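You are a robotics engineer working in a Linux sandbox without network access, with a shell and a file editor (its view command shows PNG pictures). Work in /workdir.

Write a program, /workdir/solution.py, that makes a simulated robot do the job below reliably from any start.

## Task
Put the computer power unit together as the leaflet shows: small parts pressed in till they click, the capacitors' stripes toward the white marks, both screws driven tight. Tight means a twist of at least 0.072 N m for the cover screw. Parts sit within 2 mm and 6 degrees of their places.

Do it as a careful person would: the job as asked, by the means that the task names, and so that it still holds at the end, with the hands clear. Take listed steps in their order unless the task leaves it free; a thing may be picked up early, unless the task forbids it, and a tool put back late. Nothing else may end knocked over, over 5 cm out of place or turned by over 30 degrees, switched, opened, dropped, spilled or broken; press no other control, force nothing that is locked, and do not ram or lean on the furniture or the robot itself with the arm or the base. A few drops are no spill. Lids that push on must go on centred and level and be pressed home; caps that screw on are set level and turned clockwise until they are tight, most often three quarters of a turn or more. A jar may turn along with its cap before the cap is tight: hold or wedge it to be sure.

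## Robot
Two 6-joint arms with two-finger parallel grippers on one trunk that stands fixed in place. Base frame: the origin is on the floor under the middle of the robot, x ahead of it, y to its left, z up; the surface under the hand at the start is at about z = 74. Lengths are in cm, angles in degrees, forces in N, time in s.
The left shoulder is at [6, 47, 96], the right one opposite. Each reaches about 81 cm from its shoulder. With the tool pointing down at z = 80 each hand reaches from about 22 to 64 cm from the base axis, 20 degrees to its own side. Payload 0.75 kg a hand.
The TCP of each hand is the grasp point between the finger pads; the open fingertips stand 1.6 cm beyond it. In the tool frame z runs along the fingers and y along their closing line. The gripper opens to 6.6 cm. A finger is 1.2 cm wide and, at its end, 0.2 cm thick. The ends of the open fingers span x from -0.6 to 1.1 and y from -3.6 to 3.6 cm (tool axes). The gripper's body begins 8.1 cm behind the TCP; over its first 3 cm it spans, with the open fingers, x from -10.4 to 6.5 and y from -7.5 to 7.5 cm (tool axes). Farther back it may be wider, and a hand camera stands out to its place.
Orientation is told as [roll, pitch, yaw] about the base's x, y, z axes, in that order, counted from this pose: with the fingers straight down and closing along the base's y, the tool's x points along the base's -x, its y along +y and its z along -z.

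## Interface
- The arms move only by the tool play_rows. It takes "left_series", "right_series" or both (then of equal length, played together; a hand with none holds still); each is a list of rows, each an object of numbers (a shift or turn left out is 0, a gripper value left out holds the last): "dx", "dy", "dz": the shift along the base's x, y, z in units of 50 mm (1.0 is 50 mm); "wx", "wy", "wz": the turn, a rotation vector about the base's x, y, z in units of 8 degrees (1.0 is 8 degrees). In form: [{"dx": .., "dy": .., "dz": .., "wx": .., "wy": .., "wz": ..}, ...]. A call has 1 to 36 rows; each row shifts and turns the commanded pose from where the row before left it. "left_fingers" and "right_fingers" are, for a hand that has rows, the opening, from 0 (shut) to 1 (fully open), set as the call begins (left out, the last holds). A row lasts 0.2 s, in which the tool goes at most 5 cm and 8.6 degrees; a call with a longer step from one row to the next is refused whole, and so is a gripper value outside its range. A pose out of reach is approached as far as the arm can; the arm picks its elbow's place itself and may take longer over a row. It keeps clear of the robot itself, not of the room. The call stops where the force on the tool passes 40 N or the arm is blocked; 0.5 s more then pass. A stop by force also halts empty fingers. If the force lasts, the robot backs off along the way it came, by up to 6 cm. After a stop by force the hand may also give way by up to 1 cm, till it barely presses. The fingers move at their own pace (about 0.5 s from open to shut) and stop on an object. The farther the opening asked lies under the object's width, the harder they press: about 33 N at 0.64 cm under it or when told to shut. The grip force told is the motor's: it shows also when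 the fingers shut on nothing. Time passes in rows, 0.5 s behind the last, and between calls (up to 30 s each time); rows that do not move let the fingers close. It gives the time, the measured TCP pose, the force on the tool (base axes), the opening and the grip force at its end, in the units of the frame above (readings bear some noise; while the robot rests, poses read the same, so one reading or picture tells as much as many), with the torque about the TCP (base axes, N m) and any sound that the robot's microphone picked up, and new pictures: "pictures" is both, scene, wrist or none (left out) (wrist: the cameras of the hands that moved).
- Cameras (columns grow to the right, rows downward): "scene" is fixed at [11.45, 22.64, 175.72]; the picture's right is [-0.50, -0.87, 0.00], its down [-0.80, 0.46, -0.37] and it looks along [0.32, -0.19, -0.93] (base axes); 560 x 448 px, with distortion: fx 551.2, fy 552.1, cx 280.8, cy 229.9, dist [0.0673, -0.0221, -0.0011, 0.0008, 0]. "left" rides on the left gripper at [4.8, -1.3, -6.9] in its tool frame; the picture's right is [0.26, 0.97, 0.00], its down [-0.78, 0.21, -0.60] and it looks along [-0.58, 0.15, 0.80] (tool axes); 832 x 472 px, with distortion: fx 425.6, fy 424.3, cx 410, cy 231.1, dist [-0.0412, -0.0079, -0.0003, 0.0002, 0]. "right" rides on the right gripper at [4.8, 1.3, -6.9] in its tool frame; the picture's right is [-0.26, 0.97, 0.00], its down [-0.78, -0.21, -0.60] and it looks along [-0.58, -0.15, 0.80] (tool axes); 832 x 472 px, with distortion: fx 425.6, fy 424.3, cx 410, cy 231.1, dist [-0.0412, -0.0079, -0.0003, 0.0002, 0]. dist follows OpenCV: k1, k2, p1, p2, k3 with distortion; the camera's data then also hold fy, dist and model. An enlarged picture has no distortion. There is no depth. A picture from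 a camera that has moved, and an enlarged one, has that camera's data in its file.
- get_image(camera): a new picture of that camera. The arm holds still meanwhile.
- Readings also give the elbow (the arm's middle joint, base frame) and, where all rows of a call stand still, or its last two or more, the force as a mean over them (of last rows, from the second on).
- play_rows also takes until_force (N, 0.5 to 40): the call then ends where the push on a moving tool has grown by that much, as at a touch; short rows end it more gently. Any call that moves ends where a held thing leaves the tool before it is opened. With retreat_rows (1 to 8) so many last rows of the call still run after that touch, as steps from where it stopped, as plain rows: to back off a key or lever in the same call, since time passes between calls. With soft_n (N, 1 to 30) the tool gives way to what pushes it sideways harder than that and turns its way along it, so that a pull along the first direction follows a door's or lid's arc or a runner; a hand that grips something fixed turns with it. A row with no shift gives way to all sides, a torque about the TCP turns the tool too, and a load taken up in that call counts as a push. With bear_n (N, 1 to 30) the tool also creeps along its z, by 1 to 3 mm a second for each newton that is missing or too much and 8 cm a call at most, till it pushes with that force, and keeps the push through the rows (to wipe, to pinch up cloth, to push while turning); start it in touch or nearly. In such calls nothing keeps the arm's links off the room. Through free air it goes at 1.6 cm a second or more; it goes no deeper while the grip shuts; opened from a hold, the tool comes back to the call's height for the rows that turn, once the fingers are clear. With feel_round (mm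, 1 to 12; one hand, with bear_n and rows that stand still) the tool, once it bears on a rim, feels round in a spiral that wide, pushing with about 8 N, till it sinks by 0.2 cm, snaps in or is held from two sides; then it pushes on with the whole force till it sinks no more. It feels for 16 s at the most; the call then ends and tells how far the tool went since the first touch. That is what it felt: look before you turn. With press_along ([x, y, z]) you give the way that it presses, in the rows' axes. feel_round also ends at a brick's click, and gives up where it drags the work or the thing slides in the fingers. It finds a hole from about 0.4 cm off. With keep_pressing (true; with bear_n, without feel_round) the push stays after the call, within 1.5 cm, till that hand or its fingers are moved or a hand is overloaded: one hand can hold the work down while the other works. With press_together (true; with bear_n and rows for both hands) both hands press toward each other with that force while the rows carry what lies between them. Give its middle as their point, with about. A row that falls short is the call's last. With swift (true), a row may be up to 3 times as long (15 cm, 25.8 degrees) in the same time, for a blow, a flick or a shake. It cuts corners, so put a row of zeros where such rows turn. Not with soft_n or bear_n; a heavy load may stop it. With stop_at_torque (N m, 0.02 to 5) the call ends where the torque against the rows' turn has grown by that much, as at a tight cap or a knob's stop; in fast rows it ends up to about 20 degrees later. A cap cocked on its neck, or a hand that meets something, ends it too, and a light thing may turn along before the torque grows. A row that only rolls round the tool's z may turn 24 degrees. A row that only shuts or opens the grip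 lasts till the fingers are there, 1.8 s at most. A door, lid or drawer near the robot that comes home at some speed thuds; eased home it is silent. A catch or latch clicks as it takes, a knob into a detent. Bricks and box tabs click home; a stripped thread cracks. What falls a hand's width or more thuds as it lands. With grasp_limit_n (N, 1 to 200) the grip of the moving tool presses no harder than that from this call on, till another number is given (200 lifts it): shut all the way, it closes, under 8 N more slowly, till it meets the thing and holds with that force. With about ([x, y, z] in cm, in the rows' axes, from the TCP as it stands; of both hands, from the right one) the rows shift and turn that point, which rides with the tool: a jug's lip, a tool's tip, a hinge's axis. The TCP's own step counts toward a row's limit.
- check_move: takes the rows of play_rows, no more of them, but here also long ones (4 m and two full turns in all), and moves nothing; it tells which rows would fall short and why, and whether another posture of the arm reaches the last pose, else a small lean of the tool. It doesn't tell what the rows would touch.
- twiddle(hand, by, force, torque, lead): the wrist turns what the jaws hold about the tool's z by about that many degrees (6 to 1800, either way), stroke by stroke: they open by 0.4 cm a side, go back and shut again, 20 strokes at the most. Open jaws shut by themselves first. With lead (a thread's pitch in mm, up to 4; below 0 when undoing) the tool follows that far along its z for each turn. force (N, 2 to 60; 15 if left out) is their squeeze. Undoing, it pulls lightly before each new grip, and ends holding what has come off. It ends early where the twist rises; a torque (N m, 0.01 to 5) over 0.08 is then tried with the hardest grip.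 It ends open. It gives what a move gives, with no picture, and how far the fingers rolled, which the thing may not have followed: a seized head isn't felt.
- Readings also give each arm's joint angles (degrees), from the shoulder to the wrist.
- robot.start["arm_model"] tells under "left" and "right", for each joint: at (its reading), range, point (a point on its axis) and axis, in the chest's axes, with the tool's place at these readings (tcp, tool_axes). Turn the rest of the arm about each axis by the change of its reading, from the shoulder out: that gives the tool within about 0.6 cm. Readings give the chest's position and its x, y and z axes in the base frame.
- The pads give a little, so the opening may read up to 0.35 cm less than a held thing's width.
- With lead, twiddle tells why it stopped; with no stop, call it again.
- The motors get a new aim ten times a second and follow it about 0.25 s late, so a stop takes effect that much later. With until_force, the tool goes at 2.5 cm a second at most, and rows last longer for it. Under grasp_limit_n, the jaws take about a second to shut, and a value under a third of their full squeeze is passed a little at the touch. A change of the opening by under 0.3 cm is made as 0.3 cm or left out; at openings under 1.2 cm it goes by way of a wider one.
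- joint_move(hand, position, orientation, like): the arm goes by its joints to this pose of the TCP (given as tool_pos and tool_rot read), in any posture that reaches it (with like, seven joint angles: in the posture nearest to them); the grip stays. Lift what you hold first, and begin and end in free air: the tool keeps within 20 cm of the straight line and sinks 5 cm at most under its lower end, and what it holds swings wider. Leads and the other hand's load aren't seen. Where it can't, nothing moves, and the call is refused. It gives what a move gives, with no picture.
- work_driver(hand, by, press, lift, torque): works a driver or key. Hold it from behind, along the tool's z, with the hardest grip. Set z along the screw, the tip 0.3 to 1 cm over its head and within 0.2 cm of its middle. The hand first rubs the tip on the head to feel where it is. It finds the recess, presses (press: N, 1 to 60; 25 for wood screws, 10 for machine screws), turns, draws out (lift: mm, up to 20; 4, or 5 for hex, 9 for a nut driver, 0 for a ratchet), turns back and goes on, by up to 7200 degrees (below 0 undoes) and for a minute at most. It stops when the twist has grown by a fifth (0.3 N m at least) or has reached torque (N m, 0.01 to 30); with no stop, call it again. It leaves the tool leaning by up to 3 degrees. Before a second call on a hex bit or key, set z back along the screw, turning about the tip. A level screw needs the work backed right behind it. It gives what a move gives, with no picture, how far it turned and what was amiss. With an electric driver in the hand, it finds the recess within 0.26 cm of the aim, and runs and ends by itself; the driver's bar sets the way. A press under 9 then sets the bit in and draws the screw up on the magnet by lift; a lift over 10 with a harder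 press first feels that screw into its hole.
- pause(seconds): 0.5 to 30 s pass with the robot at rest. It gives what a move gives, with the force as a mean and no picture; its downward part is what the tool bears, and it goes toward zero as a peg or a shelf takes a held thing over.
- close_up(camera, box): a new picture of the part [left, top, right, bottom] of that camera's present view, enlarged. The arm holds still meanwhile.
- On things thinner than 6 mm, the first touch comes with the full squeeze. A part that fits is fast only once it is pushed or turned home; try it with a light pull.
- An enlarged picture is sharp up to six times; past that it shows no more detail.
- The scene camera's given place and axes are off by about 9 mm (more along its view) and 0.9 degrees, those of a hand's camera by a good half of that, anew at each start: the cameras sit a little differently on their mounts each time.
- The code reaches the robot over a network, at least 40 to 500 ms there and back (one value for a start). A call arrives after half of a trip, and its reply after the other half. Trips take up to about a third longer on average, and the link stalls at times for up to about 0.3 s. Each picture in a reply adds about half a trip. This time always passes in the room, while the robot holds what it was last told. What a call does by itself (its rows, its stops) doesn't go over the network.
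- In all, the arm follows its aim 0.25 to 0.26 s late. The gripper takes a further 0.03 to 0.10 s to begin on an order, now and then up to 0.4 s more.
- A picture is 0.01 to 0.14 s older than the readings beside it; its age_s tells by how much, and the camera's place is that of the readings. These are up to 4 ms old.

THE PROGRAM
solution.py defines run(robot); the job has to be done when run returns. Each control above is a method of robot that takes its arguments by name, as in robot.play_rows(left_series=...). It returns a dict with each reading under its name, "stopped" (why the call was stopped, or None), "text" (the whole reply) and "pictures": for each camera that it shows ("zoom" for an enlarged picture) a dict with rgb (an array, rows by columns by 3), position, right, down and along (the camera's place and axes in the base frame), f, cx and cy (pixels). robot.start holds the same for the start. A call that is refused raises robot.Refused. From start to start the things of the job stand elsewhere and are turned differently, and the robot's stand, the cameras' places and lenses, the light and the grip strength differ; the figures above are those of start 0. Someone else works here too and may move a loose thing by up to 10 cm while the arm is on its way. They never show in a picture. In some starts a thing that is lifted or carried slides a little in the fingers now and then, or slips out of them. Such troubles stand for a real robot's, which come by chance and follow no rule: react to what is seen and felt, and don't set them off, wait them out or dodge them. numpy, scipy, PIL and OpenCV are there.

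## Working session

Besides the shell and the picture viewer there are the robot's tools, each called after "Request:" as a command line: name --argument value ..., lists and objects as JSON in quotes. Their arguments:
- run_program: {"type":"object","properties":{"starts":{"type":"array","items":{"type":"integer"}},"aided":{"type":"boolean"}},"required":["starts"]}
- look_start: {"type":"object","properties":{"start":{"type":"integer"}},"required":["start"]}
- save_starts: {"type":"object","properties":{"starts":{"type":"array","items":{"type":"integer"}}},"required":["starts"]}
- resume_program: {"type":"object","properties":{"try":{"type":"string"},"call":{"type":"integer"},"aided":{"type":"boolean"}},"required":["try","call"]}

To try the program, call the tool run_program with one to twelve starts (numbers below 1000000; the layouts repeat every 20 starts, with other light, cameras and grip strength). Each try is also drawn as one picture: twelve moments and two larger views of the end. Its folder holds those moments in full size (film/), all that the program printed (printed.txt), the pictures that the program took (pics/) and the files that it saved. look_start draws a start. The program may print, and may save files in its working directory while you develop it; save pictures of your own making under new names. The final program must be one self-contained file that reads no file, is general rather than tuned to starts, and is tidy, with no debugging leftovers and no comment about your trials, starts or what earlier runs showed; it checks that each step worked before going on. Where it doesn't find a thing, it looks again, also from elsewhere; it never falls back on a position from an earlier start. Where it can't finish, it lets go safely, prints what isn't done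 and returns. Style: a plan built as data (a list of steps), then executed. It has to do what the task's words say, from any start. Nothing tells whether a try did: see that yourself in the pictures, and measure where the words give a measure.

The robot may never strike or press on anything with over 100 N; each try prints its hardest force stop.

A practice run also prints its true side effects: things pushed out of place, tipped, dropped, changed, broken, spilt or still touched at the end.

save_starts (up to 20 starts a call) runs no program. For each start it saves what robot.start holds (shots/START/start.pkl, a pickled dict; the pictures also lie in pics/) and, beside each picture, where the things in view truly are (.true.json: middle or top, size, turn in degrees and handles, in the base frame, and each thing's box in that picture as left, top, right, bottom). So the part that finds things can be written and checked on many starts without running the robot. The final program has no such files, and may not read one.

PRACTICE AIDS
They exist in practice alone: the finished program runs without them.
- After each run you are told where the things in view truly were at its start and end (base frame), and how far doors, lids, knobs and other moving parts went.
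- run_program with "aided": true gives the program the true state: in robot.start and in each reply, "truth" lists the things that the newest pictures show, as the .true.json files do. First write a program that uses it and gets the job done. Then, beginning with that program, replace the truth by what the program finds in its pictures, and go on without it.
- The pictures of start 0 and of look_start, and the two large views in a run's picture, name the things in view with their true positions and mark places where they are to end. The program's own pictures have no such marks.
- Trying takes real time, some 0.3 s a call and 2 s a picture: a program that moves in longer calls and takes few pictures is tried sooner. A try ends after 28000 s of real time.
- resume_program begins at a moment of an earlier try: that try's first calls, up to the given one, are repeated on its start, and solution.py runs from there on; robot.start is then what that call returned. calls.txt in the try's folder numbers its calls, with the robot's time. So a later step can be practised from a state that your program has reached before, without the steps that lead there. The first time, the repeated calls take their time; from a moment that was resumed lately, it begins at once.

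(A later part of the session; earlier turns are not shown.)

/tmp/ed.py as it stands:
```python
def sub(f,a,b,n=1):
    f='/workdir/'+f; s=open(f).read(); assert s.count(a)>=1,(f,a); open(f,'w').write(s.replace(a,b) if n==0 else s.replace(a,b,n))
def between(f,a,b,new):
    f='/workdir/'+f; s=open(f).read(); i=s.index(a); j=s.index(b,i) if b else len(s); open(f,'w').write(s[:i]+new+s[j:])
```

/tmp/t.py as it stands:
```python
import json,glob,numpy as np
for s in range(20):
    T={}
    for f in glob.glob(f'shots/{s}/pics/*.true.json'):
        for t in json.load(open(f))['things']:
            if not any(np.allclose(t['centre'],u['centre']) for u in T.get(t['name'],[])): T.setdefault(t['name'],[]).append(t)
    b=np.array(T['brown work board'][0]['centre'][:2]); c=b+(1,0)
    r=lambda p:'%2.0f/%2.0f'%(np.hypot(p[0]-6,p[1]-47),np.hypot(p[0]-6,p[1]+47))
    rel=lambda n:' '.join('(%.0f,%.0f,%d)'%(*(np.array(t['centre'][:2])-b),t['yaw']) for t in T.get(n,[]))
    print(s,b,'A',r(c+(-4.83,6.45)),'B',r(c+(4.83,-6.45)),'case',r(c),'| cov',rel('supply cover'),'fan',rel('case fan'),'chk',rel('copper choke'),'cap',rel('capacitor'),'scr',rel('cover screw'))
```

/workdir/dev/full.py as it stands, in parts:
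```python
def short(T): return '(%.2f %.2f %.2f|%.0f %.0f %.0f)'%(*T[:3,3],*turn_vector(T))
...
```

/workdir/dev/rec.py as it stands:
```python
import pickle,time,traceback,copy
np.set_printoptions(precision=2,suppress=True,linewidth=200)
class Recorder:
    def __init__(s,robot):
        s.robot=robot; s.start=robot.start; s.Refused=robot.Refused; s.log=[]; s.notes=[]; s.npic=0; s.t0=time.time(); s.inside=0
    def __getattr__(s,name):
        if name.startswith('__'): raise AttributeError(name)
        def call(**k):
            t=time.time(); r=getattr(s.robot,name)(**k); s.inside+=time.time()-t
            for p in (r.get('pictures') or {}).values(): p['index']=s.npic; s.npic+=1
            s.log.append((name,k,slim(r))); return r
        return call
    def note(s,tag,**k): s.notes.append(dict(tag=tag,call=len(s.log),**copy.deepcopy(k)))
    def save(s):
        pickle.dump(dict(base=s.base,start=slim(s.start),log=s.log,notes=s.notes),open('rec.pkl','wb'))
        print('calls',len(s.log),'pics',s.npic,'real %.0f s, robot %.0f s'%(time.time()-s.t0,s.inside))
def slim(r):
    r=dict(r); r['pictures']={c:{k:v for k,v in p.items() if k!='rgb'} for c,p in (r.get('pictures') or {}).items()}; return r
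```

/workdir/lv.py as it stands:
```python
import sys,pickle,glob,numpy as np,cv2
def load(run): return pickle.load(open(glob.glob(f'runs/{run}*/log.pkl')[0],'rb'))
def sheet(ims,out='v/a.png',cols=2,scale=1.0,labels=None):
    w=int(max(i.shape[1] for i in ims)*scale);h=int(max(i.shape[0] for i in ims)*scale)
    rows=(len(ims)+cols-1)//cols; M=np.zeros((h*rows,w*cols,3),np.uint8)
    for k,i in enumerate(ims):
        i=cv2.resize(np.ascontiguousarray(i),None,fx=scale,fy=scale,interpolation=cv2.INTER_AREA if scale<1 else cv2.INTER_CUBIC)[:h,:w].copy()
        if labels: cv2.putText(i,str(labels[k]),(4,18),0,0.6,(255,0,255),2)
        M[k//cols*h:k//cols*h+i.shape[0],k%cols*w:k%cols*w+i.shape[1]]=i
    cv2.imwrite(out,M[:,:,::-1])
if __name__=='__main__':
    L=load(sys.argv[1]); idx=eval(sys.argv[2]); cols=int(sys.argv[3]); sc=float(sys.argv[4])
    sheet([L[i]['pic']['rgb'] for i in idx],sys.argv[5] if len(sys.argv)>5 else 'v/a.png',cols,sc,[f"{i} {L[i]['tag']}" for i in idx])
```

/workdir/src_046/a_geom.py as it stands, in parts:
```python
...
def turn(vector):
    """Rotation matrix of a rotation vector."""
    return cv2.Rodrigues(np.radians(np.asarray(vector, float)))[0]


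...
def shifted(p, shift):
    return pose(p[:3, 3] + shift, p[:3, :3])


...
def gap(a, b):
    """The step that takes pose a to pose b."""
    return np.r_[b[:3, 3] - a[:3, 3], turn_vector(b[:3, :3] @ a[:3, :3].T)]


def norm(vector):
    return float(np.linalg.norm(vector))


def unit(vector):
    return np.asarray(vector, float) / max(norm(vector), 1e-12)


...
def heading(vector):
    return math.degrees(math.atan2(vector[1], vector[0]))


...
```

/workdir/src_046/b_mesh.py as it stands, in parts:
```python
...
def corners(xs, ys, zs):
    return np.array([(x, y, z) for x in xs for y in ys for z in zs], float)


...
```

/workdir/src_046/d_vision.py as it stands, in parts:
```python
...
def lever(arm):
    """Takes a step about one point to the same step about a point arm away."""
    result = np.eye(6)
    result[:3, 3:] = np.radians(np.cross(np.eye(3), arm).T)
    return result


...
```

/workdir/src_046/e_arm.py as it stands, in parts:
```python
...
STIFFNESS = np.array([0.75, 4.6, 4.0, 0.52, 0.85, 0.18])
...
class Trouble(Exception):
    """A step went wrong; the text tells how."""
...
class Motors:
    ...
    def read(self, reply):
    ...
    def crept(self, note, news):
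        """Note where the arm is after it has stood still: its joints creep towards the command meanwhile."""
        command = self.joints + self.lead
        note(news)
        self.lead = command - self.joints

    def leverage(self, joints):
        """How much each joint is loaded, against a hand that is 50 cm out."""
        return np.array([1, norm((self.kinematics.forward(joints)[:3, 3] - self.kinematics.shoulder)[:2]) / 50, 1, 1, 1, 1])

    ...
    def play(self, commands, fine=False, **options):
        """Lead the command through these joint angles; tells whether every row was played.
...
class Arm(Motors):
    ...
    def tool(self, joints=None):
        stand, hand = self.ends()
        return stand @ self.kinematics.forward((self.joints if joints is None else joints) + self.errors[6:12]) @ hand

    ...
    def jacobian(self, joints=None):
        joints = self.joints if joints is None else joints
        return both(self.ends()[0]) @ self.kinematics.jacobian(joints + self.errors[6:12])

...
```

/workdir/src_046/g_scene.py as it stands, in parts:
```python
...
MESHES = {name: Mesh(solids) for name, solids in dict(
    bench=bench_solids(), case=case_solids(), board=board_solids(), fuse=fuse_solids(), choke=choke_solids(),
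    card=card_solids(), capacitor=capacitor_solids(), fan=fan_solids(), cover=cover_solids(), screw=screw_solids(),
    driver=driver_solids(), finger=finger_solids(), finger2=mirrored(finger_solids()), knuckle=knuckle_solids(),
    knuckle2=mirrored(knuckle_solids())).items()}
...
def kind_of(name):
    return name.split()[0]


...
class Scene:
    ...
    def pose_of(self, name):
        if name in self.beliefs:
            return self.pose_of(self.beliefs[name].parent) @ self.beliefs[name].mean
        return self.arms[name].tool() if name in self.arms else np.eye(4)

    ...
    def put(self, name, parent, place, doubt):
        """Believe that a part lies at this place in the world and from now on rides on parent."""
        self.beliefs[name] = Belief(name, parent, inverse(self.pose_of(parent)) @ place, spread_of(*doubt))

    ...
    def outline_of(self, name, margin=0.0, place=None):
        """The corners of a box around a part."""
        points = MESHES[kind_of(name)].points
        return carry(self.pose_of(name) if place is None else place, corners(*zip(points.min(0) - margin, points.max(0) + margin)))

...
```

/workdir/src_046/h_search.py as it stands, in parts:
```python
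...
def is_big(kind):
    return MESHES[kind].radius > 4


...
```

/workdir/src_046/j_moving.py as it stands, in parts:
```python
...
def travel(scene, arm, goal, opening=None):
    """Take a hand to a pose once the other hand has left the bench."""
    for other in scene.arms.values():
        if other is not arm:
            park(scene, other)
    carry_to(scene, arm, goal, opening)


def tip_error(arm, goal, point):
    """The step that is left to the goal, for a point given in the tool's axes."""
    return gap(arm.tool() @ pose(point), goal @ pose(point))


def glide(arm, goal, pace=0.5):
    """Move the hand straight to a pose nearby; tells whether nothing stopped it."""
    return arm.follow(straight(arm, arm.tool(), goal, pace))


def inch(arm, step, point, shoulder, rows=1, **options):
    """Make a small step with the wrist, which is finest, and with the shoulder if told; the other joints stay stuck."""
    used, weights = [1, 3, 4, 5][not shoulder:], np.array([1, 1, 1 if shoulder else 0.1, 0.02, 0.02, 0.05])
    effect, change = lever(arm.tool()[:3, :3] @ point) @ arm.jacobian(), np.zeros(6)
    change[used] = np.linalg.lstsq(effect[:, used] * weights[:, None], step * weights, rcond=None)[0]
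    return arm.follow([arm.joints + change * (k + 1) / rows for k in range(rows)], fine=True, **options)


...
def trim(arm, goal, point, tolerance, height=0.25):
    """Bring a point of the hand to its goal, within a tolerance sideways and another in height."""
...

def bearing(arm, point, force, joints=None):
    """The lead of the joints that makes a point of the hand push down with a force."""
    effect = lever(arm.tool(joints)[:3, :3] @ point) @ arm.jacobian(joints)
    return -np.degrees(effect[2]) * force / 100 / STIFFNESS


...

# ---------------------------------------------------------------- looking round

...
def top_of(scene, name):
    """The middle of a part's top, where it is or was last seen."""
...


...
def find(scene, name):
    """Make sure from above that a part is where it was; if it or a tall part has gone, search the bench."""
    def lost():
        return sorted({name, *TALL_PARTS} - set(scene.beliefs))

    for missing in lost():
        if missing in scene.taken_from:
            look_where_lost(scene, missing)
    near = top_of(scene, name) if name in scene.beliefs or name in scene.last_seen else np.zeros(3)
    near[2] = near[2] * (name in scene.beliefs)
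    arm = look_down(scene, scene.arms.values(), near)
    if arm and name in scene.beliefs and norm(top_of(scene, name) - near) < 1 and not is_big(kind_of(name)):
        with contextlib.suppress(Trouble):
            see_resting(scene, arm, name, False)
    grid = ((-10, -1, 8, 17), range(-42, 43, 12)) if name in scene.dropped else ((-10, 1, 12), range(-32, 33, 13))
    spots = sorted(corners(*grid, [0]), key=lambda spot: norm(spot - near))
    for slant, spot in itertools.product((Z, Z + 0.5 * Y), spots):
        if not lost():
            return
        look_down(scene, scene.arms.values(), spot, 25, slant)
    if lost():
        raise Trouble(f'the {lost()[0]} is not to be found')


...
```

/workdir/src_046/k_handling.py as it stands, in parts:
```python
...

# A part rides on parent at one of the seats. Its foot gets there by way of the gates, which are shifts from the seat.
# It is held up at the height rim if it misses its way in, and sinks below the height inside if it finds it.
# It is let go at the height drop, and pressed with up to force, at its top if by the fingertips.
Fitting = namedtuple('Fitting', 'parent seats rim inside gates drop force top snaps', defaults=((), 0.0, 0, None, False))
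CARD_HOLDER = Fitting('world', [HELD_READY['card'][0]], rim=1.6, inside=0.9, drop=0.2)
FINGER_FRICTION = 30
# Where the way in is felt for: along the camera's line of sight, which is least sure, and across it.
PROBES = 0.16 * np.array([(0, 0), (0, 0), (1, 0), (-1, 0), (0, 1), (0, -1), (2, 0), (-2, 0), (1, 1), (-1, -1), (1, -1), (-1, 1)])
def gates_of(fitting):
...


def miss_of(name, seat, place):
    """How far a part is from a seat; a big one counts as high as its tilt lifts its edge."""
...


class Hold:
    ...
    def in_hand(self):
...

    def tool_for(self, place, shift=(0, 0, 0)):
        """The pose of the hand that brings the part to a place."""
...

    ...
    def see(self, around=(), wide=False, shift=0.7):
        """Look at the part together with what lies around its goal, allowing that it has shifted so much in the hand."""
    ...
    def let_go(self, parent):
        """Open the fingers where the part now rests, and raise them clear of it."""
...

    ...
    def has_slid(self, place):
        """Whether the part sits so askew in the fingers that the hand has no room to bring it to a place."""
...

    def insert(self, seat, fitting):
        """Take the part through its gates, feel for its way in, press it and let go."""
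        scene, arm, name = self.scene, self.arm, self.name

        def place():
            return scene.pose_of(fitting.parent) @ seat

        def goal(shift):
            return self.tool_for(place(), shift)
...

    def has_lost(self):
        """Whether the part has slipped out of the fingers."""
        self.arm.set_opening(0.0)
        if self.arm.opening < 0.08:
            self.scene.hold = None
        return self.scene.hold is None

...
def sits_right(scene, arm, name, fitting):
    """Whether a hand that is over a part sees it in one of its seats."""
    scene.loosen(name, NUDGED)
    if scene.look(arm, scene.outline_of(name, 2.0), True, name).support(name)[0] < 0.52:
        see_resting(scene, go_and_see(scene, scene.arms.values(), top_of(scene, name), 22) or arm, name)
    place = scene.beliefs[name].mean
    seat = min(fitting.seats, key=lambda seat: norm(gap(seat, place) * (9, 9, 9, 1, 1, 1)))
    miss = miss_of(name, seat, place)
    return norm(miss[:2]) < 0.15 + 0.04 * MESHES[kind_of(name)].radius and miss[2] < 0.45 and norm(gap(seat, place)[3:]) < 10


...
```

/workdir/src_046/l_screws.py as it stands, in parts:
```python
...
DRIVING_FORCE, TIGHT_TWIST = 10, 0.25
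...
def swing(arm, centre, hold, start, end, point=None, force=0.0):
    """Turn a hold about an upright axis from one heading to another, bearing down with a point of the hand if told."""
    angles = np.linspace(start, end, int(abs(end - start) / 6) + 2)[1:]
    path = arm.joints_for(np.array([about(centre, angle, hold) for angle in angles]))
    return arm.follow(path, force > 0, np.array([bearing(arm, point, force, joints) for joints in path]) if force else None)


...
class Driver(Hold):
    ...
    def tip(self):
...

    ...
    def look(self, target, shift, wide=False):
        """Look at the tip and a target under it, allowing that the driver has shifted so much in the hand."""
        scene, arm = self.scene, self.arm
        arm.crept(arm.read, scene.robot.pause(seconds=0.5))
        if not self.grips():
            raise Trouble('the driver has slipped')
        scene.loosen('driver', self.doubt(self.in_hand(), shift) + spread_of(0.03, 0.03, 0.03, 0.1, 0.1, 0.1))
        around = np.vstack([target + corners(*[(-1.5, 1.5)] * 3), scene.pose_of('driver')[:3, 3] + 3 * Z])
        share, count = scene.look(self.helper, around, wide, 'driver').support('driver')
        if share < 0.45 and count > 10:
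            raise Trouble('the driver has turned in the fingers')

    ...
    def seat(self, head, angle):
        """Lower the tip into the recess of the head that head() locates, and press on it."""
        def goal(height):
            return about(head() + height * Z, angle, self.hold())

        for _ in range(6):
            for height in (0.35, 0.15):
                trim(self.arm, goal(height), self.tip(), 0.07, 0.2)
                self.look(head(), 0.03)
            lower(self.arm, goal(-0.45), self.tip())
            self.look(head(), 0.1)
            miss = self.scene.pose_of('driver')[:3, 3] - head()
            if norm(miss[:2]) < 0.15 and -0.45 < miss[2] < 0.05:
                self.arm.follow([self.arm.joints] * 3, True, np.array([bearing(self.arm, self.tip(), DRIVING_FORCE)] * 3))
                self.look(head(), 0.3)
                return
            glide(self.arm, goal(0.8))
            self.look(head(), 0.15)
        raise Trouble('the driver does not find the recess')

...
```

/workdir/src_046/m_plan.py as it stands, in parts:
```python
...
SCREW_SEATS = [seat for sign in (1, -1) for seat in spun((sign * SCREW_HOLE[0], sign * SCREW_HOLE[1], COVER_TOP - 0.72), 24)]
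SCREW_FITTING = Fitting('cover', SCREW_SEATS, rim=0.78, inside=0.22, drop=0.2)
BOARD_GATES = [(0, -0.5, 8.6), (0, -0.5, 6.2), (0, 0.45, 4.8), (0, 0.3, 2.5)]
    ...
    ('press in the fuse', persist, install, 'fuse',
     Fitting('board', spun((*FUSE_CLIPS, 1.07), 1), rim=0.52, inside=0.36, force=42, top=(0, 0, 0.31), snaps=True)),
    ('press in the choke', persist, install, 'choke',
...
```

```bash
cd /workdir && cat dev/ed.py && cat > /tmp/e1.py <<'EOF'
import sys; sys.path.insert(0,'dev')
from ed import *
J='src/j_moving.py'; K='src/k_handling.py'; L='src/l_screws.py'; E='src/e_arm.py'; M='src/m_plan.py'
s=open(J).read()
a=s.index('def bearing('); b=s.index('# ---------------------------------------------------------------- looking round')
s=s[:a]+'''def bearing(arm, point, push, joints=None):
    """The lead of the joints that makes a point of the hand push with a force."""
    effect = lever(arm.tool(joints)[:3, :3] @ point) @ arm.jacobian(joints)
    return np.degrees(push @ effect[:3]) / 100 / STIFFNESS


def touch_down(arm, goal, point):
    """Let a point of the hand straight down in short steps till it bears on something.

    A step that stalls is followed by a plain push. Tells whether the point got as low as a goal first.
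    """
    goal = shifted(arm.tool(), tip_error(arm, goal, point)[2] * Z)
    left, force = tip_error(arm, goal, point), 0.0
    while left[2] < -0.05 and force <= 5.0:
        step = np.r_[np.clip(left[:2], -0.1, 0.1), 0 if force else np.clip(left[2], -0.25, -0.15), 0, 0, 0]
        inch(arm, step, point, not force, touching=True, pushes=bearing(arm, point, -force * Z)[None])
        before, left = left, tip_error(arm, goal, point)
        force = 0.0 if left[2] - before[2] > 0.09 else force + 2.5
    return left[2] > -0.15


def press(arm, point, most, aside=None):
    """Push down with a point of the hand, harder and harder, till a snap is heard.

    The wrist is kept from yielding, unless the push is to slant some way aside.
    The robot stops a push at 40 N, so the hardest ones are short.
    """
    start, lead, stiffening = arm.joints, arm.lead - arm.push, np.zeros(6)
    for force in (5, 10, 15, 20, 25, 30, 42, 54):
        if force > most or arm.clicked:
            break
        resting, push = start + lead, -force * Z if aside is None else min(force, 12) * aside - force * Z
        pushing = resting + bearing(arm, point, push) + stiffening
        arm.play([pushing] * 3 if force <= 30 else [resting] * 3 + [pushing] * 2 + [resting])
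        stiffening += (start - arm.joints) * (0, 0, 0, 1, 1, 0) * (force <= 30 and aside is None)
    arm.play([arm.joints + lead] * 2)
    arm.push = np.zeros(6)


'''+s[b:]
s=s.replace('''    spots = sorted(corners(*grid, [0]), key=lambda spot: norm(spot - near))
''','''    spots = [top_of(scene, other) * (1, 1, 0) for other in lost() if other != name and other in scene.last_seen]
    spots += sorted(corners(*grid, [0]), key=lambda spot: norm(spot - near))
''')
open(J,'w').write(s)
s=open(L).read()
s=s.replace("bearing(arm, point, force, joints) for","bearing(arm, point, -force * Z, joints) for").replace("bearing(self.arm, self.tip(), DRIVING_FORCE)","bearing(self.arm, self.tip(), -DRIVING_FORCE * Z)")
s=s.replace("        arm.crept(arm.read, scene.robot.pause(seconds=0.5))\n","        arm.rest()\n")
open(L,'w').write(s)
s=open(E).read()
s=s.replace('''    def leverage(self, joints):''','''    def rest(self):
        """Take the readings and sounds of a moment's standstill."""
        self.crept(self.read, self.robot.pause(seconds=0.5))

    def leverage(self, joints):''')
open(E,'w').write(s)
EOF
python3 /tmp/e1.py; grep -n "\.rest\b" src/*.py | head -20; grep -n "def support" -A16 src/d_vision.py
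```

```text
def sub(f,a,b,n=1):
    f='/workdir/'+f; s=open(f).read(); assert s.count(a)>=1,(f,a); open(f,'w').write(s.replace(a,b) if n==0 else s.replace(a,b,n))
def between(f,a,b,new):
    f='/workdir/'+f; s=open(f).read(); i=s.index(a); j=s.index(b,i) if b else len(s); open(f,'w').write(s[:i]+new+s[j:])
src/k_handling.py:28:        self.rest, self.pinch = scene.pose_of(name), carry(inverse(grasp.tool), grasp.point)
src/k_handling.py:95:        scene.hold, scene.taken_from[name] = self, self.rest
src/k_handling.py:194:        if name == 'card' and is_upright(self.rest):
src/k_handling.py:197:        places = staging_places(kind_of(name), scene.terrain(arm), self.rest)
src/k_handling.py:286:    with shunning(move.arm, hold.rest @ move.grasp.tool):
src/l_screws.py:131:        arm.rest()
src/l_screws.py:226:            scene.put('driver', 'world', self.rest, HELD_READY['driver'][1])
353:    def support(self, *frames):
354-        """Which share of the edges of some frames' bodies (or of all) was found, and how many there are."""
355-        found = count = 0.0
356-        for drawing in self.drawings:
357-            mine = np.isin(drawing.frames, frames, invert=not frames)
358-            found += (drawing.trust * drawing.fit)[mine].sum()
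359-            count += drawing.trust[mine].sum()
360-        return found / max(count, 1.0), count
361-
362-    def belief(self, frame, parent='world'):
363-        """What is now known of a frame, relative to a parent."""
364-        mean = inverse(self.poses[parent]) @ self.poses[frame]
365-        rows = belief_pull(Belief(frame, parent, mean, None), self.poses, self.names)[1]
366-        return Belief(frame, parent, mean, rows @ self.spread @ rows.T)
```

```bash
cd /workdir && cat dev/t.py | head -80; cat dev/mid.py
```

```text
exec(open('/workdir/dev/off.py').read())
exec(open('/workdir/dev/rec.py').read()); exec(open('/workdir/dev/hooks.py').read())
def scene_at(run,name):
    R=loadrec(run); n=[n for n in R['notes'] if n['tag']=='snap' and n['name']==name][-1]
    rep=[r for c,k,r in R['log'][:n['call']] if 'left_tool_pos' in r][-1]
    return restore(Fake({'start':rep}),n['state'])
class Frozen(Scene):
    def __init__(s,note):
        s.P=note['poses']; s.arms={k:None for k in SIDES}; s.hold=None
        s.beliefs={n:Belief(n,p,inverse(s.P[p])@s.P[n],spread_of(.1,.1,.1,2,2,2)) for n,p in note['parents'].items()}
    def pose_of(s,n): return s.P[n] if n in SIDES else Scene.pose_of(s,n)
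def view_of(R,note,k=0): return View(picof(R,note['pics'][k]),note['side'],note['mount'],finger_bodies(note['side'],note['gape'],True))
def crop(v,poses,p,r=3.0,size=200):
    px=v.project(poses,np.array([p],float))[0]; d=norm(v.camera(poses)[:3,3]-p); h=max(int(r*v.f/d),4)
    M=np.float32([[size/2/h,0,size/2-px[0]*size/2/h],[0,size/2/h,size/2-px[1]*size/2/h]]); return cv2.warpAffine(v.rgb,M,(size,size),flags=cv2.INTER_CUBIC)
def all_pics(R): return [q for n,k,r in R['log'] for q in r['pictures'].values()]
def zooms_after(R,note):
    """enlarged pictures taken right after a look, from the same place"""
    out=[]; 
    for n,k,r in R['log'][note['call']:]:
        if n!='close_up': break
        out.append(View(picof(R,r['pictures']['zoom']),note['side'],note['mount'],finger_bodies(note['side'],note['gape'],True)))
    return out
def short(T): return '(%.2f %.2f %.2f|%.0f %.0f %.0f)'%(*T[:3,3],*turn_vector(T))
def zoomin(R,n,name,at=(0,0,0.4),size=(400,300),k=-1,scale=1.0,dots=True):
    f=refit(R,n).draw()
    for d in f.drawings: d.match(f.poses,4*d.view.zoom); d.pull(f.poses,f.names,0.8)
    v=f.views[k]; im=overlay(f.drawings[k],f.poses) if dots else v.rgb
    px=v.project(f.poses,carry(f.poses[name],np.array([at],float)))[0]
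    M=np.float32([[scale,0,size[0]/2-px[0]*scale],[0,scale,size[1]/2-px[1]*scale]]); return cv2.warpAffine(im,M,size,flags=cv2.INTER_AREA)
def note_of(R,pic): return [n for n in looks(R) if pic in n['pics']][-1]
def scene_after(run,snap,pic):
    """the scene of a snapshot, with poses and readings as of a later look"""
    R=loadrec(run); S=scene_at(run,snap); n=note_of(R,pic); P=n['poses']
    rep=[r for c,k,r in R['log'][:n['call']] if 'left_tool_pos' in r][-1]
    for a in S.arms.values():
        a.read(rep); a.stand=P[a.side]@inverse(a.tool())@a.ends()[0]; a.errors[:6]=0
    S.beliefs={k:Belief(k,p,inverse(P[p])@P[k],spread_of(.1,.1,.1,2,2,2)) for k,p in n['parents'].items()}
    return R,S
"""mid.py RUN CALL... : replays a run offline with its own code and saves the scene as it was after those calls."""
import sys,pickle,glob,os,io,contextlib
run,calls=sys.argv[1],sorted(map(int,sys.argv[2:]))
d=sorted(glob.glob(f'/workdir/runs/{run}*'))[0]
G={'__name__':'x'}; exec(compile(open(d+'/solution.py').read(),'sol','exec'),G)
exec(open('/workdir/dev/hooks.py').read(),G)
import cv2,numpy as np
R=pickle.load(open(d+'/rec.pkl','rb')); base=R.get('base',0)
files=[f for f in sorted(glob.glob(d+'/pics/*.png'),key=lambda f:int(f.split('/')[-1].split('_')[0])) if not f.split('/')[-1].startswith('000')]
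files=files[len(files)-sum(len(r['pictures']) for n,k,r in R['log']):]
snap=[n for n in R['notes'] if n['tag']=='snap' and n['call']+base<=calls[0]][-1]
class Stop(BaseException): pass
class Player:
    Refused=Exception; base=0; log=[]
    def __init__(s): s.i=snap['call']; s.start=[r for c,k,r in R['log'][:s.i] if 'left_tool_pos' in r][-1]
    def note(s,tag,**k):
        if tag=='snap': s.state=k['state']
    def __getattr__(s,name):
        def call(**k):
            if s.i+base==calls[0]:
                G['snapshot'](S,'mid'); pickle.dump(s.state,open(f'{d}/mid{calls[0]}.pkl','wb')); print('saved',calls.pop(0),S.hold and S.hold.name)
                if not calls: raise Stop
            n,kk,r=R['log'][s.i]; s.i+=1
            if n!=name: print('DIVERGED at',s.i+base,n,name); raise Stop
            return dict(r,pictures={c:dict(p,rgb=np.ascontiguousarray(cv2.imread(files[p['index']])[:,:,::-1])) for c,p in r['pictures'].items()})
        return call
P=Player(); S=G['restore'](P,snap['state'])
try: G['carry_out'](S,G['PLAN'][int(snap['name'][1:])+1:])
except Stop: pass
```

```bash
cd /workdir && cat > /tmp/e2.py <<'EOF'
import sys; sys.path.insert(0,'dev')
from ed import *
K='src/k_handling.py'; M='src/m_plan.py'
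between(K,"# A part rides on parent","CARD_HOLDER =",'''# A part rides on parent at one of the seats. Its foot gets there by way of the gates, which are shifts from the seat.
# It is held up at the height rim if it misses its way in, and sinks below the height inside if it finds it.
# It is let go at the height drop, and pressed with up to force, at its top if by the fingertips.
# A part that rocks can be worked in lengthwise where one end hangs up. It may stand off its seat by play.
Fitting = namedtuple('Fitting', 'parent seats rim inside gates drop force top snaps rocks play',
                     defaults=((), 0.0, 0, None, False, False, 0.0))
''')
between(K,"    def insert(self, seat, fitting):","    def has_lost(self):",'''    def work_in(self):
        """Press the part with a slant towards its low end, and failing that the other way."""
        along = unit(np.cross(self.arm.tool()[:3, 1], Z))
        low_end = math.copysign(1, along @ self.scene.pose_of(self.name)[:3, 2]) * along
        for aside in (low_end, -low_end):
            if not self.arm.clicked:
                press(self.arm, self.pinch, 25, aside)

    def insert(self, seat, fitting):
        """Take the part through its gates, feel for its way in, press it and let go."""
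        scene, arm, name = self.scene, self.arm, self.name

        def place():
            return scene.pose_of(fitting.parent) @ seat

        def goal(shift):
            return self.tool_for(place(), shift)

        def is_seen(wide=False, shift=0.7):
            around = [scene.outline_of(name, 1.5, place())]
            return self.see(around, wide, shift) > 0.5 or is_big(kind_of(name)) or self.see(around, True, 3.0) > 0.42

        def check(wide=False):
            if not is_seen(wide):
                raise Trouble(f'the {name} has turned in the fingers')

        def foot():
            return self.in_hand()[:3, 3]

        def miss():
            return miss_of(name, place(), scene.pose_of(name))

        def is_inside(shift):
            if not arm.clicked:
                is_seen(shift=shift)
                arm.rest()
            return arm.clicked or norm((miss() - aim)[:2]) < 0.35 and miss()[2] < inside

        gates, aim, inside = gates_of(fitting), np.zeros(3), fitting.inside
        travel(scene, arm, goal(gates[0] + 1.5 * Z))
        check(True)
        ray = unit(scene.pose_of(name)[:3, 3] - (arm.tool() @ arm.mount)[:3, 3])
        for probe in np.c_[PROBES, np.zeros(len(PROBES))] @ turn(heading(ray) * Z).T:
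            if self.has_slid(shifted(place(), fitting.drop * Z)):
                raise Trouble(f'the {name} has slid in the fingers')
            for gate in gates + aim + probe:
                glide(arm, goal(gate))
                trim(arm, goal(gate), foot(), 0.15)
                check()
                trim(arm, goal(gate), foot(), 0.05, 0.25)
            if fitting.rim - fitting.drop > 2 and touch_down(arm, goal((fitting.rim - 0.7) * Z), foot()):
                glide(arm, goal((fitting.drop + 0.7) * Z), 0.3)
            touch_down(arm, goal((fitting.drop - 0.25) * Z), foot())
            if is_inside(0.7):
                press(arm, self.pinch, min(fitting.force, FINGER_FRICTION) * (not fitting.drop))
                if fitting.rocks and is_inside(3.0):
                    self.work_in()
                if not fitting.snaps or is_inside(3.0):
                    break
            elif abs(miss()[2] - fitting.rim) < 0.45:
                # The part stands on the rim. What its height is seen wrong by tells the error along the line of sight.
                aim = np.clip((miss()[2] - fitting.rim) * np.r_[ray[:2] * ray[2] / (ray[2]**2 + 0.04), 1], -0.35, 0.35)
                inside = max(inside, miss()[2] - (fitting.rim - fitting.inside) / 2 - 0.04)
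            gates, inside = gates[-1:], max(inside, min(inside + 0.03, fitting.inside + 0.15))
            glide(arm, shifted(arm.tool(), max(gates[0, 2] + aim[2] - miss()[2], 0.5) * Z))
        else:
            raise Trouble(f'the {name} does not go in')
        self.let_go(fitting.parent)
        scene.put(name, fitting.parent, place(), (0.1, 0.1, 0.1 + 0.15 * fitting.drop, 1, 1, 1))

''')
sub(K,"    return norm(miss[:2]) < 0.15 + 0.04 * MESHES[kind_of(name)].radius and miss[2] < 0.45 and norm(gap(seat, place)[3:]) < 10",
"    play = max(fitting.play, 0.15 + 0.04 * MESHES[kind_of(name)].radius)\n    return norm(miss[:2]) < play and miss[2] < 0.45 and norm(gap(seat, place)[3:]) < 10")
sub(M,"rim=0.52, inside=0.36, force=42, top=(0, 0, 0.31), snaps=True)","rim=0.65, inside=0.52, force=42, top=(0, 0, 0.31), snaps=True, rocks=True)")
sub(M,"rim=0.78, inside=0.22, drop=0.2)","rim=0.78, inside=0.22, drop=0.2, play=0.55)")
EOF
python3 /tmp/e2.py; grep -n "clicked" src/*.py; grep -n "sits_right\|screw 1\|Setback" runs/046_start66/trace.txt | sed -n 1,60p | cut -c1-170
```

```text
src/e_arm.py:42:        self.lead, self.push, self.clicked = np.zeros(6), np.zeros(6), False
src/e_arm.py:52:        self.clicked |= 'snap' in reply['text'] or 'click' in reply['text']
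src/j_moving.py:119:        if force > most or arm.clicked:
src/k_handling.py:133:            if not self.arm.clicked:
src/k_handling.py:161:            if not arm.clicked:
src/k_handling.py:164:            return arm.clicked or norm((miss() - aim)[:2]) < 0.35 and miss()[2] < inside
src/k_handling.py:351:        other.clicked = False
src/k_handling.py:357:    if fitting.top and not arm.clicked:
src/k_handling.py:359:    if fitting.snaps and not arm.clicked:
src/k_handling.py:360:        raise Trouble(f'the {name} has not clicked')
4:  [19 t16] spotted screw 1 (-8.34 10.52 0.23|74 37 44)
60:  [137 t239] sits_right True (0.07 0.55 1.09|-0 -0 -0)
129:Setback: the fuse has not clicked.
375:  [810 t1525] sits_right True (-2.21 -6.01 0.27|-1 0 -1)
403:  [876 t1632] sits_right True (-0.02 0.09 0.85|0 0 -0)
408:  [880 t1637] look rz reg 0.87/557 screw 1 0.84/125 (-9.44 10.50 0.19|75 36 42) pic 220
409:  [883 t1664] PLAN screw 1 left lean 22>22 w0.9 final False to (-1.46 22.45 0.25|26 101 119) cpu 24
411:  [887 t1678] look lwz reg 0.74/1098 screw 1 0.73/101 (-9.42 10.46 0.23|74 36 43) pic 222
413:  [890 t1683] look lz reg 0.70/385 screw 1 0.73/53 (-9.44 10.45 0.24|74 36 43) pic 223
416:  [895 t1693] look lz reg 0.77/267 screw 1 0.78/78 (-9.43 10.55 3.08|73 35 43) ray [ 0.66 -0.29 -0.7 ] pic 224
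417:  [895 t1693] picked screw 1 opening 0.80
419:  [898 t1698] look lwz reg 0.77/437 screw 1 0.79/104 (-2.43 22.26 2.41|27 99 119) ray [ 0.18  0.67 -0.72] pic 226
421:  [904 t1710] look lwz reg 0.74/656 screw 1 0.68/92 (-2.21 22.53 0.21|25 105 119) pic 228
424:  [908 t1716] look lz reg 0.87/282 screw 1 0.69/47 (-2.26 22.48 0.25|25 105 118) pic 230
425:  [911 t1744] PLAN screw 1 left lean 45>38 w0.9 final True to (5.80 -6.47 8.00|-0 -0 -15) cpu 25
427:  [915 t1756] look lwz reg 0.67/1602 screw 1 0.73/74 (-2.24 22.52 0.16|26 101 120) pic 232
429:  [919 t1764] look lz reg 0.64/588 screw 1 0.82/36 (-2.24 22.52 0.16|25 100 120) pic 233
432:  [928 t1780] look lz reg 0.66/284 screw 1 0.76/59 (-2.19 22.59 3.09|25 100 119) ray [-0.32 -0.89 -0.32] pic 234
433:  [928 t1780] picked screw 1 opening 0.80
435:  [933 t1792] look lwz reg 0.82/414 screw 1 0.80/45 (4.84 -6.51 10.49|-0 -0 -15) ray [-0.17 -0.11 -0.98] pic 236
437:  [938 t1801] look lz reg 0.86/179 screw 1 0.85/28 (4.96 -6.45 8.97|0 -1 -15) ray [-0.16 -0.11 -0.98] pic 237
440:  [952 t1822] look lz reg 0.86/180 screw 1 0.85/23 (4.98 -6.55 8.32|-0 0 -15) ray [-0.17 -0.11 -0.98] pic 238
442:  [956 t1827] look lz reg 0.86/179 screw 1 0.84/26 (4.75 -6.49 8.65|-1 1 -15) ray [-0.19 -0.11 -0.98] pic 239
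445:  [963 t1838] look lz reg 0.86/179 screw 1 0.86/23 (4.76 -6.63 8.30|-1 0 -16) ray [-0.18 -0.11 -0.98] pic 240
447:  [967 t1843] look lz reg 0.86/179 screw 1 0.81/26 (4.55 -6.64 8.62|-1 1 -15) ray [-0.18 -0.11 -0.98] pic 241
450:  [977 t1858] look lz reg 0.86/175 screw 1 0.85/23 (4.77 -6.65 8.27|-1 -0 -15) ray [-0.16 -0.1  -0.98] pic 242
452:  [983 t1866] look lz reg 0.86/181 screw 1 0.84/25 (4.95 -6.46 8.84|0 -0 -15) ray [-0.16 -0.09 -0.98] pic 243
455:  [988 t1874] look lz reg 0.86/178 screw 1 0.87/21 (5.07 -6.62 8.45|0 -0 -15) ray [-0.16 -0.09 -0.98] pic 244
457:  [991 t1877] look lz reg 0.86/181 screw 1 0.86/24 (4.90 -6.54 8.64|0 0 -15) ray [-0.16 -0.09 -0.98] pic 245
460:  [1003 t1895] look lz reg 0.85/179 screw 1 0.86/20 (4.86 -6.60 7.87|0 -1 -16) ray [-0.15 -0.1  -0.98] pic 246
462:  [1008 t1902] look lwz reg 0.84/504 screw 1 0.75/40 (4.53 -6.22 7.78|-1 -1 -15) pic 248
463:  [1008 t1902] sits_right False (4.53 -6.20 7.04|-1 -1 -15)
464:Setback: the screw 1 does not sit right.
467:  [1012 t1906] look lz reg 0.80/405 screw 1 0.85/21 (4.51 -6.22 7.72|-1 -0 -15) pic 250
468:  [1015 t1909] PLAN screw 1 right lean 1>1 w0.9 final True to (5.85 -6.51 7.97|-0 0 -75) cpu 0
470:  [1020 t1924] look rwz reg 0.73/901 screw 1 0.81/39 (4.47 -6.18 7.70|-1 -1 -15) pic 252
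472:  [1023 t1929] look rz reg 0.88/482 screw 1 0.82/25 (4.46 -6.18 7.72|-1 -1 -15) pic 253
475:  [1030 t1942] look rz reg 0.85/105 screw 1 0.59/62 (4.18 -6.20 10.47|-2 -0 -15) ray [-0.24 -0.42 -0.87] pic 254
476:  [1030 t1942] picked screw 1 opening 0.80
478:  [1034 t1957] look rwz reg 0.78/545 screw 1 0.52/48 (4.89 -6.35 10.62|-0 0 -75) ray [-0.47  0.01 -0.88] pic 256
480:  [1037 t1963] look rz reg 0.85/205 screw 1 0.69/29 (4.65 -6.35 8.79|-1 1 -75) ray [-0.47  0.   -0.88] pic 257
483:  [1049 t1981] look rz reg 0.83/182 screw 1 0.80/16 (4.90 -5.91 7.80|0 1 -76) ray [-0.46  0.02 -0.89] pic 258
485:  [1052 t1985] look rz reg 0.85/206 screw 1 0.63/30 (4.72 -6.30 9.17|-1 0 -75) ray [-0.46  0.   -0.89] pic 259
488:  [1068 t2010] look rz reg 0.84/182 screw 1 0.78/16 (4.96 -5.85 7.82|0 -0 -75) ray [-0.45  0.01 -0.89] pic 260
490:  [1071 t2014] look rz reg 0.85/205 screw 1 0.58/30 (4.66 -6.31 9.19|1 -1 -75) ray [-0.45  0.   -0.89] pic 261
493:  [1084 t2034] look rz reg 0.83/201 screw 1 0.76/20 (4.74 -6.28 8.29|-0 -1 -75) ray [-0.45  0.   -0.89] pic 262
495:  [1087 t2037] look rz reg 0.85/203 screw 1 0.65/28 (4.71 -6.21 8.85|-0 0 -74) ray [-0.46  0.   -0.89] pic 263
498:  [1102 t2061] look rz reg 0.84/200 screw 1 0.80/20 (4.78 -6.26 8.29|-2 1 -75) ray [-0.47 -0.   -0.88] pic 264
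500:  [1106 t2066] look rz reg 0.83/217 screw 1 0.65/28 (4.59 -6.48 8.88|-0 0 -75) ray [-0.45  0.02 -0.89] pic 265
503:  [1122 t2091] look rz reg 0.84/197 screw 1 0.80/19 (4.73 -6.30 8.28|-1 0 -75) ray [-0.45  0.02 -0.89] pic 266
505:  [1127 t2097] look rz reg 0.85/208 screw 1 0.67/26 (4.57 -6.27 8.62|-1 1 -75) ray [-0.44  0.02 -0.9 ] pic 267
508:  [1145 t2126] look rz reg 0.84/184 screw 1 0.77/17 (4.84 -5.88 7.80|-1 1 -75) ray [-0.43  0.02 -0.9 ] pic 268
510:  [1149 t2131] look rz reg 0.86/193 screw 1 0.51/28 (4.26 -6.28 8.92|-1 -0 -75) ray [-0.42  0.02 -0.91] pic 269
513:  [1165 t2156] look rz reg 0.86/188 screw 1 0.68/19 (4.43 -6.13 8.28|-1 -0 -75) ray [-0.41  0.02 -0.91] pic 270
515:  [1169 t2162] look rz reg 0.86/187 screw 1 0.75/26 (5.05 -6.29 9.01|-1 -0 -75) ray [-0.4   0.02 -0.91] pic 271
518:  [1177 t2173] look rz reg 0.85/182 screw 1 0.68/19 (5.21 -6.08 8.27|-1 -0 -75) ray [-0.41  0.03 -0.91] pic 272
520:  [1182 t2180] look rz reg 0.85/201 screw 1 0.66/25 (4.49 -6.48 8.64|-1 0 -75) ray [-0.4   0.04 -0.91] pic 273
523:  [1193 t2197] look rz reg 0.84/170 screw 1 0.74/18 (4.50 -6.36 8.24|-1 0 -75) ray [-0.4   0.03 -0.92] pic 274
525:  [1198 t2204] look rz reg 0.86/187 screw 1 0.62/25 (4.80 -6.12 8.59|-1 1 -75) ray [-0.39  0.04 -0.92] pic 275
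528:  [1210 t2222] look rz reg 0.85/178 screw 1 0.81/19 (4.69 -5.90 7.74|-1 1 -75) ray [-0.39  0.03 -0.92] pic 276
```

```bash
cd /workdir && cat dev/off.py dev/hooks.py | cut -c1-220; export OMP_NUM_THREADS=1 OPENBLAS_NUM_THREADS=1; (python3 dev/mid.py 046_start66 1008 > /tmp/mid.log 2>&1 &)
```

```text
exec(open('/workdir/dev/env.py').read())
class Fake:
    def __init__(s,R): s.start=R['start']
def truth_of(R):
    T={}
    for r in [R['start']]+[l[2] for l in R['log']]:
        for t in r.get('truth') or []:
            if not any(u['centre']==t['centre'] for u in T.get(t['name'],[])): T.setdefault(t['name'],[]).append(t)
    return T
def survey_views(R):
    """yields (scene, arm, tag, picture) in order, with readings set"""
    S=Scene(Fake(R)); notes={n['call']:n for n in R['notes']}
    for i,(name,k,r) in enumerate(R['log']):
        for a in S.arms.values():
            if name=='play_rows' and a.side+'_series' in k: a.read(r)
        if i+1 in notes:
            n=notes[i+1]; a=S.arms[n['side']]
            if n['tag']=='high': a.mount=n['mount']
            yield S,a,n['tag'],picof(R,r['pictures'][a.side])
def register(S,a,pic,R):
    own=View(pic,'base',a.reading@a.mount); p=R['start']['pictures']['scene']; sc=View(p,'base',camera_pose(p))
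    v=View(pic,a.side,a.mount,finger_bodies(a.side,a.opening,True)); out=[]
    for stand in (inverse(locate_bench([own])),inverse(locate_bench([own,sc])),S.arms['left'].ends()[0]):
        a.stand=stand
        f=S.fit(a,[v]); f.search(a.side,a.belief().spread,(16,8,4)).refine(12,8,5,4); out.append((f.support()[0],stand,f))
        if out[-1][0]>0.68: break
    _,a.stand,f=max(out,key=lambda o:o[0]); return f
KIND={'supply cover':'cover','case fan':'fan','capacitor':'capacitor','copper choke':'choke','cover screw':'screw'}
def instrument(robot):
    old=Scene.adopt
    def adopt(S,arm,fit):
        robot.note('look',side=arm.side,poses=fit.poses,before=S.poses(),mount=arm.mount,gape=arm.gape(),pics=[v.index for v in fit.views],support={n:fit.support(n) for n in fit.poses},parents={n:b.parent for n,b in S.be
        old(S,arm,fit)
    Scene.adopt=adopt
    init=View.__init__
    def vinit(v,picture,*a,**k): init(v,picture,*a,**k); v.index=picture.get('index')
    View.__init__=vinit
def snapshot(S,tag):
    st=dict(beliefs={n:tuple(b) for n,b in S.beliefs.items()},extra={k:v for k,v in vars(S).items() if k not in('robot','arms','beliefs','hold')},
            hold={k:(tuple(v) if k=='grasp' else v) for k,v in vars(S.hold).items() if k not in ('scene','arm','helper')} if S.hold else None,
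            held=(type(S.hold).__name__,S.hold.arm.side) if S.hold else None,
            arms={s:{k:v for k,v in vars(a).items() if k not in('robot','kinematics','reply')} for s,a in S.arms.items()},
            wide={s:{k:v for k,v in S.robot.start['pictures'][s].items() if k!='rgb'} for s in S.arms})
    S.robot.note('snap',name=tag,state=st); print('SNAP',tag,'call',len(S.robot.log)+S.robot.base)
def restore(robot,st):
    robot.start=dict(robot.start); robot.start['pictures']={s:dict(p,rgb=np.zeros((472,832,3),np.uint8)) for s,p in st['wide'].items()}
    S=Scene(robot); S.beliefs={n:Belief(*b) for n,b in st['beliefs'].items()}; vars(S).update(st['extra'])
    if st.get('hold'):
        cls,side=st.get('held',('Driver','right')); cls=globals()[cls]
        S.hold=cls.__new__(cls); vars(S.hold).update({k:(Grasp(*v) if k=='grasp' else v) for k,v in st['hold'].items()},scene=S,arm=S.arms[side],helper=S.arms['left'])
    for s,a in S.arms.items():
        vars(a).update(st['arms'][s])
        if 'told_mount' not in st['arms'][s]: a.told_mount=TOLD0[s]
        a.crept(a.read,robot.start)
    return S
Recorder.base=0
TOLD0={s:np.array(m) for s,m in {'left': [[0.25665787185464833, -0.7741103248157537, -0.578688121382054, 4.804037574830012], [0.9665022860761922, 0.20572887299101522, 0.1534567099456418, -1.2480795429292542], [0.00026043
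```

```bash
cd /workdir && cat dev/env.py | cut -c1-260; grep -n "turned\|look" runs/046_start60/trace.txt | awk '/turned/{t=$0; getline; print t, $0}' | cut -c1-140 | sed -n '1,3p;18,30p'
```

```text
import sys,glob,pickle,time
for _f in sorted(glob.glob('/workdir/src/*.py')): exec(compile(open(_f).read(),_f,'exec'))
exec(open('/workdir/dev/ortho.py').read())
sys.path.insert(0,'/workdir')
from lv import load,sheet
np.set_printoptions(precision=2,suppress=True,linewidth=200)
def campose(p,W): return pose(p['position']-np.array(W),Rotation.from_matrix(np.c_[p['right'],p['down'],p['along']]).as_matrix())
def readpose(r,h): return pose(r[h+'_tool_pos'],Rotation.from_euler('xyz',r[h+'_tool_rot'],degrees=True).as_matrix()@DOWN)
def loadrec(run):
    d=sorted(glob.glob(f'/workdir/runs/{run}*'))[0]; R=pickle.load(open(d+'/rec.pkl','rb')); R['dir']=d
    R['files']=[f for f in sorted(glob.glob(d+'/pics/*.png'),key=lambda f:int(f.split('/')[-1].split('_')[0])) if not f.split('/')[-1].startswith('000')]
    npic=sum(len(r['pictures']) for n,k,r in R['log']); R['files']=R['files'][len(R['files'])-npic:]
    for c,p in R['start']['pictures'].items() if not R.get('base') else ():
        try: p['rgb']=cv2.imread(f'{d}/pics/000_{c}.png')[:,:,::-1]
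        except Exception: pass
    return R
def picof(R,p):
    if isinstance(p,int): p=[q for n,k,r in R['log'] for q in r['pictures'].values()][p]
    return dict(p,rgb=np.ascontiguousarray(cv2.imread(R['files'][p['index']])[:,:,::-1]))
def refit(R,note,S=None):
    """Fit of a recorded look, at its recorded poses."""
    side=note['side']; views=[View(picof(R,i),side,note['mount'],finger_bodies(side,note['gape'],True)) for i in note['pics']]
    bodies=[Body(MESHES['bench'],'world')]+[Body(MESHES[kind_of(n)],n) for n in note['parents']]
    B=[Belief(side,'world',note['poses'][side],spread_of(.1,.1,.1,.5,.5,.5))]+[Belief(n,p,inverse(note['poses'][p])@note['poses'][n],spread_of(.1,.1,.1,2,2,2)) for n,p in note['parents'].items()]
    return Fit(views,bodies,note['poses'],B)
def looks(R): return [n for n in R['notes'] if n['tag']=='look']
def mont(ims,cols,out='/workdir/v/a.png',w=None):
    w=w or 1200//cols; ims=[cv2.resize(i,(w,w*i.shape[0]//i.shape[1]),interpolation=cv2.INTER_AREA) for i in ims]; h=max(i.shape[0] for i in ims)
    ims=[np.pad(i,((0,h-i.shape[0]),(0,0),(0,0))) for i in ims]; ims+=[ims[0]*0]*(-len(ims)%cols)
    cv2.imwrite(out,np.vstack([np.hstack(ims[i:i+cols]) for i in range(0,len(ims),cols)])[:,:,::-1])
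def shown(R,note,k=-1,dots=True):
    f=refit(R,note).draw()
    for d in f.drawings: d.match(f.poses,4*d.view.zoom); d.pull(f.poses,f.names,0.8)
    return overlay(f.drawings[k],f.poses) if dots else f.views[k].rgb
474:  [978 t1879] turned 0 475:  [980 t1879] look lwz reg 0.84/1122 pic 258
478:  [989 t1907] turned 165 479:  [990 t1907] look lz reg 0.87/287 pic 259
482:  [1001 t1936] turned 330 483:  [1002 t1936] look lz reg 0.87/364 pic 260
542:  [1115 t2278] turned 2797 546:  [1118 t2283] look lw reg 0.77/514 pic 275
586:  [1189 t2465] turned 0 587:  [1191 t2465] look rwz reg 0.84/838 pic 298
590:  [1199 t2487] turned 105 591:  [1200 t2487] look rz reg 0.85/524 pic 299
594:  [1209 t2508] turned 210 595:  [1210 t2508] look rz reg 0.85/509 pic 300
598:  [1219 t2531] turned 315 599:  [1220 t2531] look rz reg 0.85/534 pic 301
602:  [1227 t2551] turned 420 603:  [1228 t2551] look rz reg 0.85/525 pic 302
606:  [1235 t2571] turned 525 607:  [1236 t2571] look rz reg 0.85/539 pic 303
610:  [1245 t2594] turned 631 611:  [1246 t2594] look rz reg 0.85/516 pic 304
614:  [1252 t2612] turned 736 615:  [1253 t2612] look rz reg 0.85/530 pic 305
618:  [1261 t2634] turned 841 619:  [1262 t2634] look rz reg 0.86/537 pic 306
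622:  [1274 t2662] turned 946 623:  [1275 t2662] look rz reg 0.86/541 pic 307
626:  [1281 t2680] turned 1051 627:  [1282 t2680] look rz reg 0.85/528 pic 308
630:  [1288 t2698] turned 1156 631:  [1289 t2698] look rz reg 0.85/534 pic 309
```

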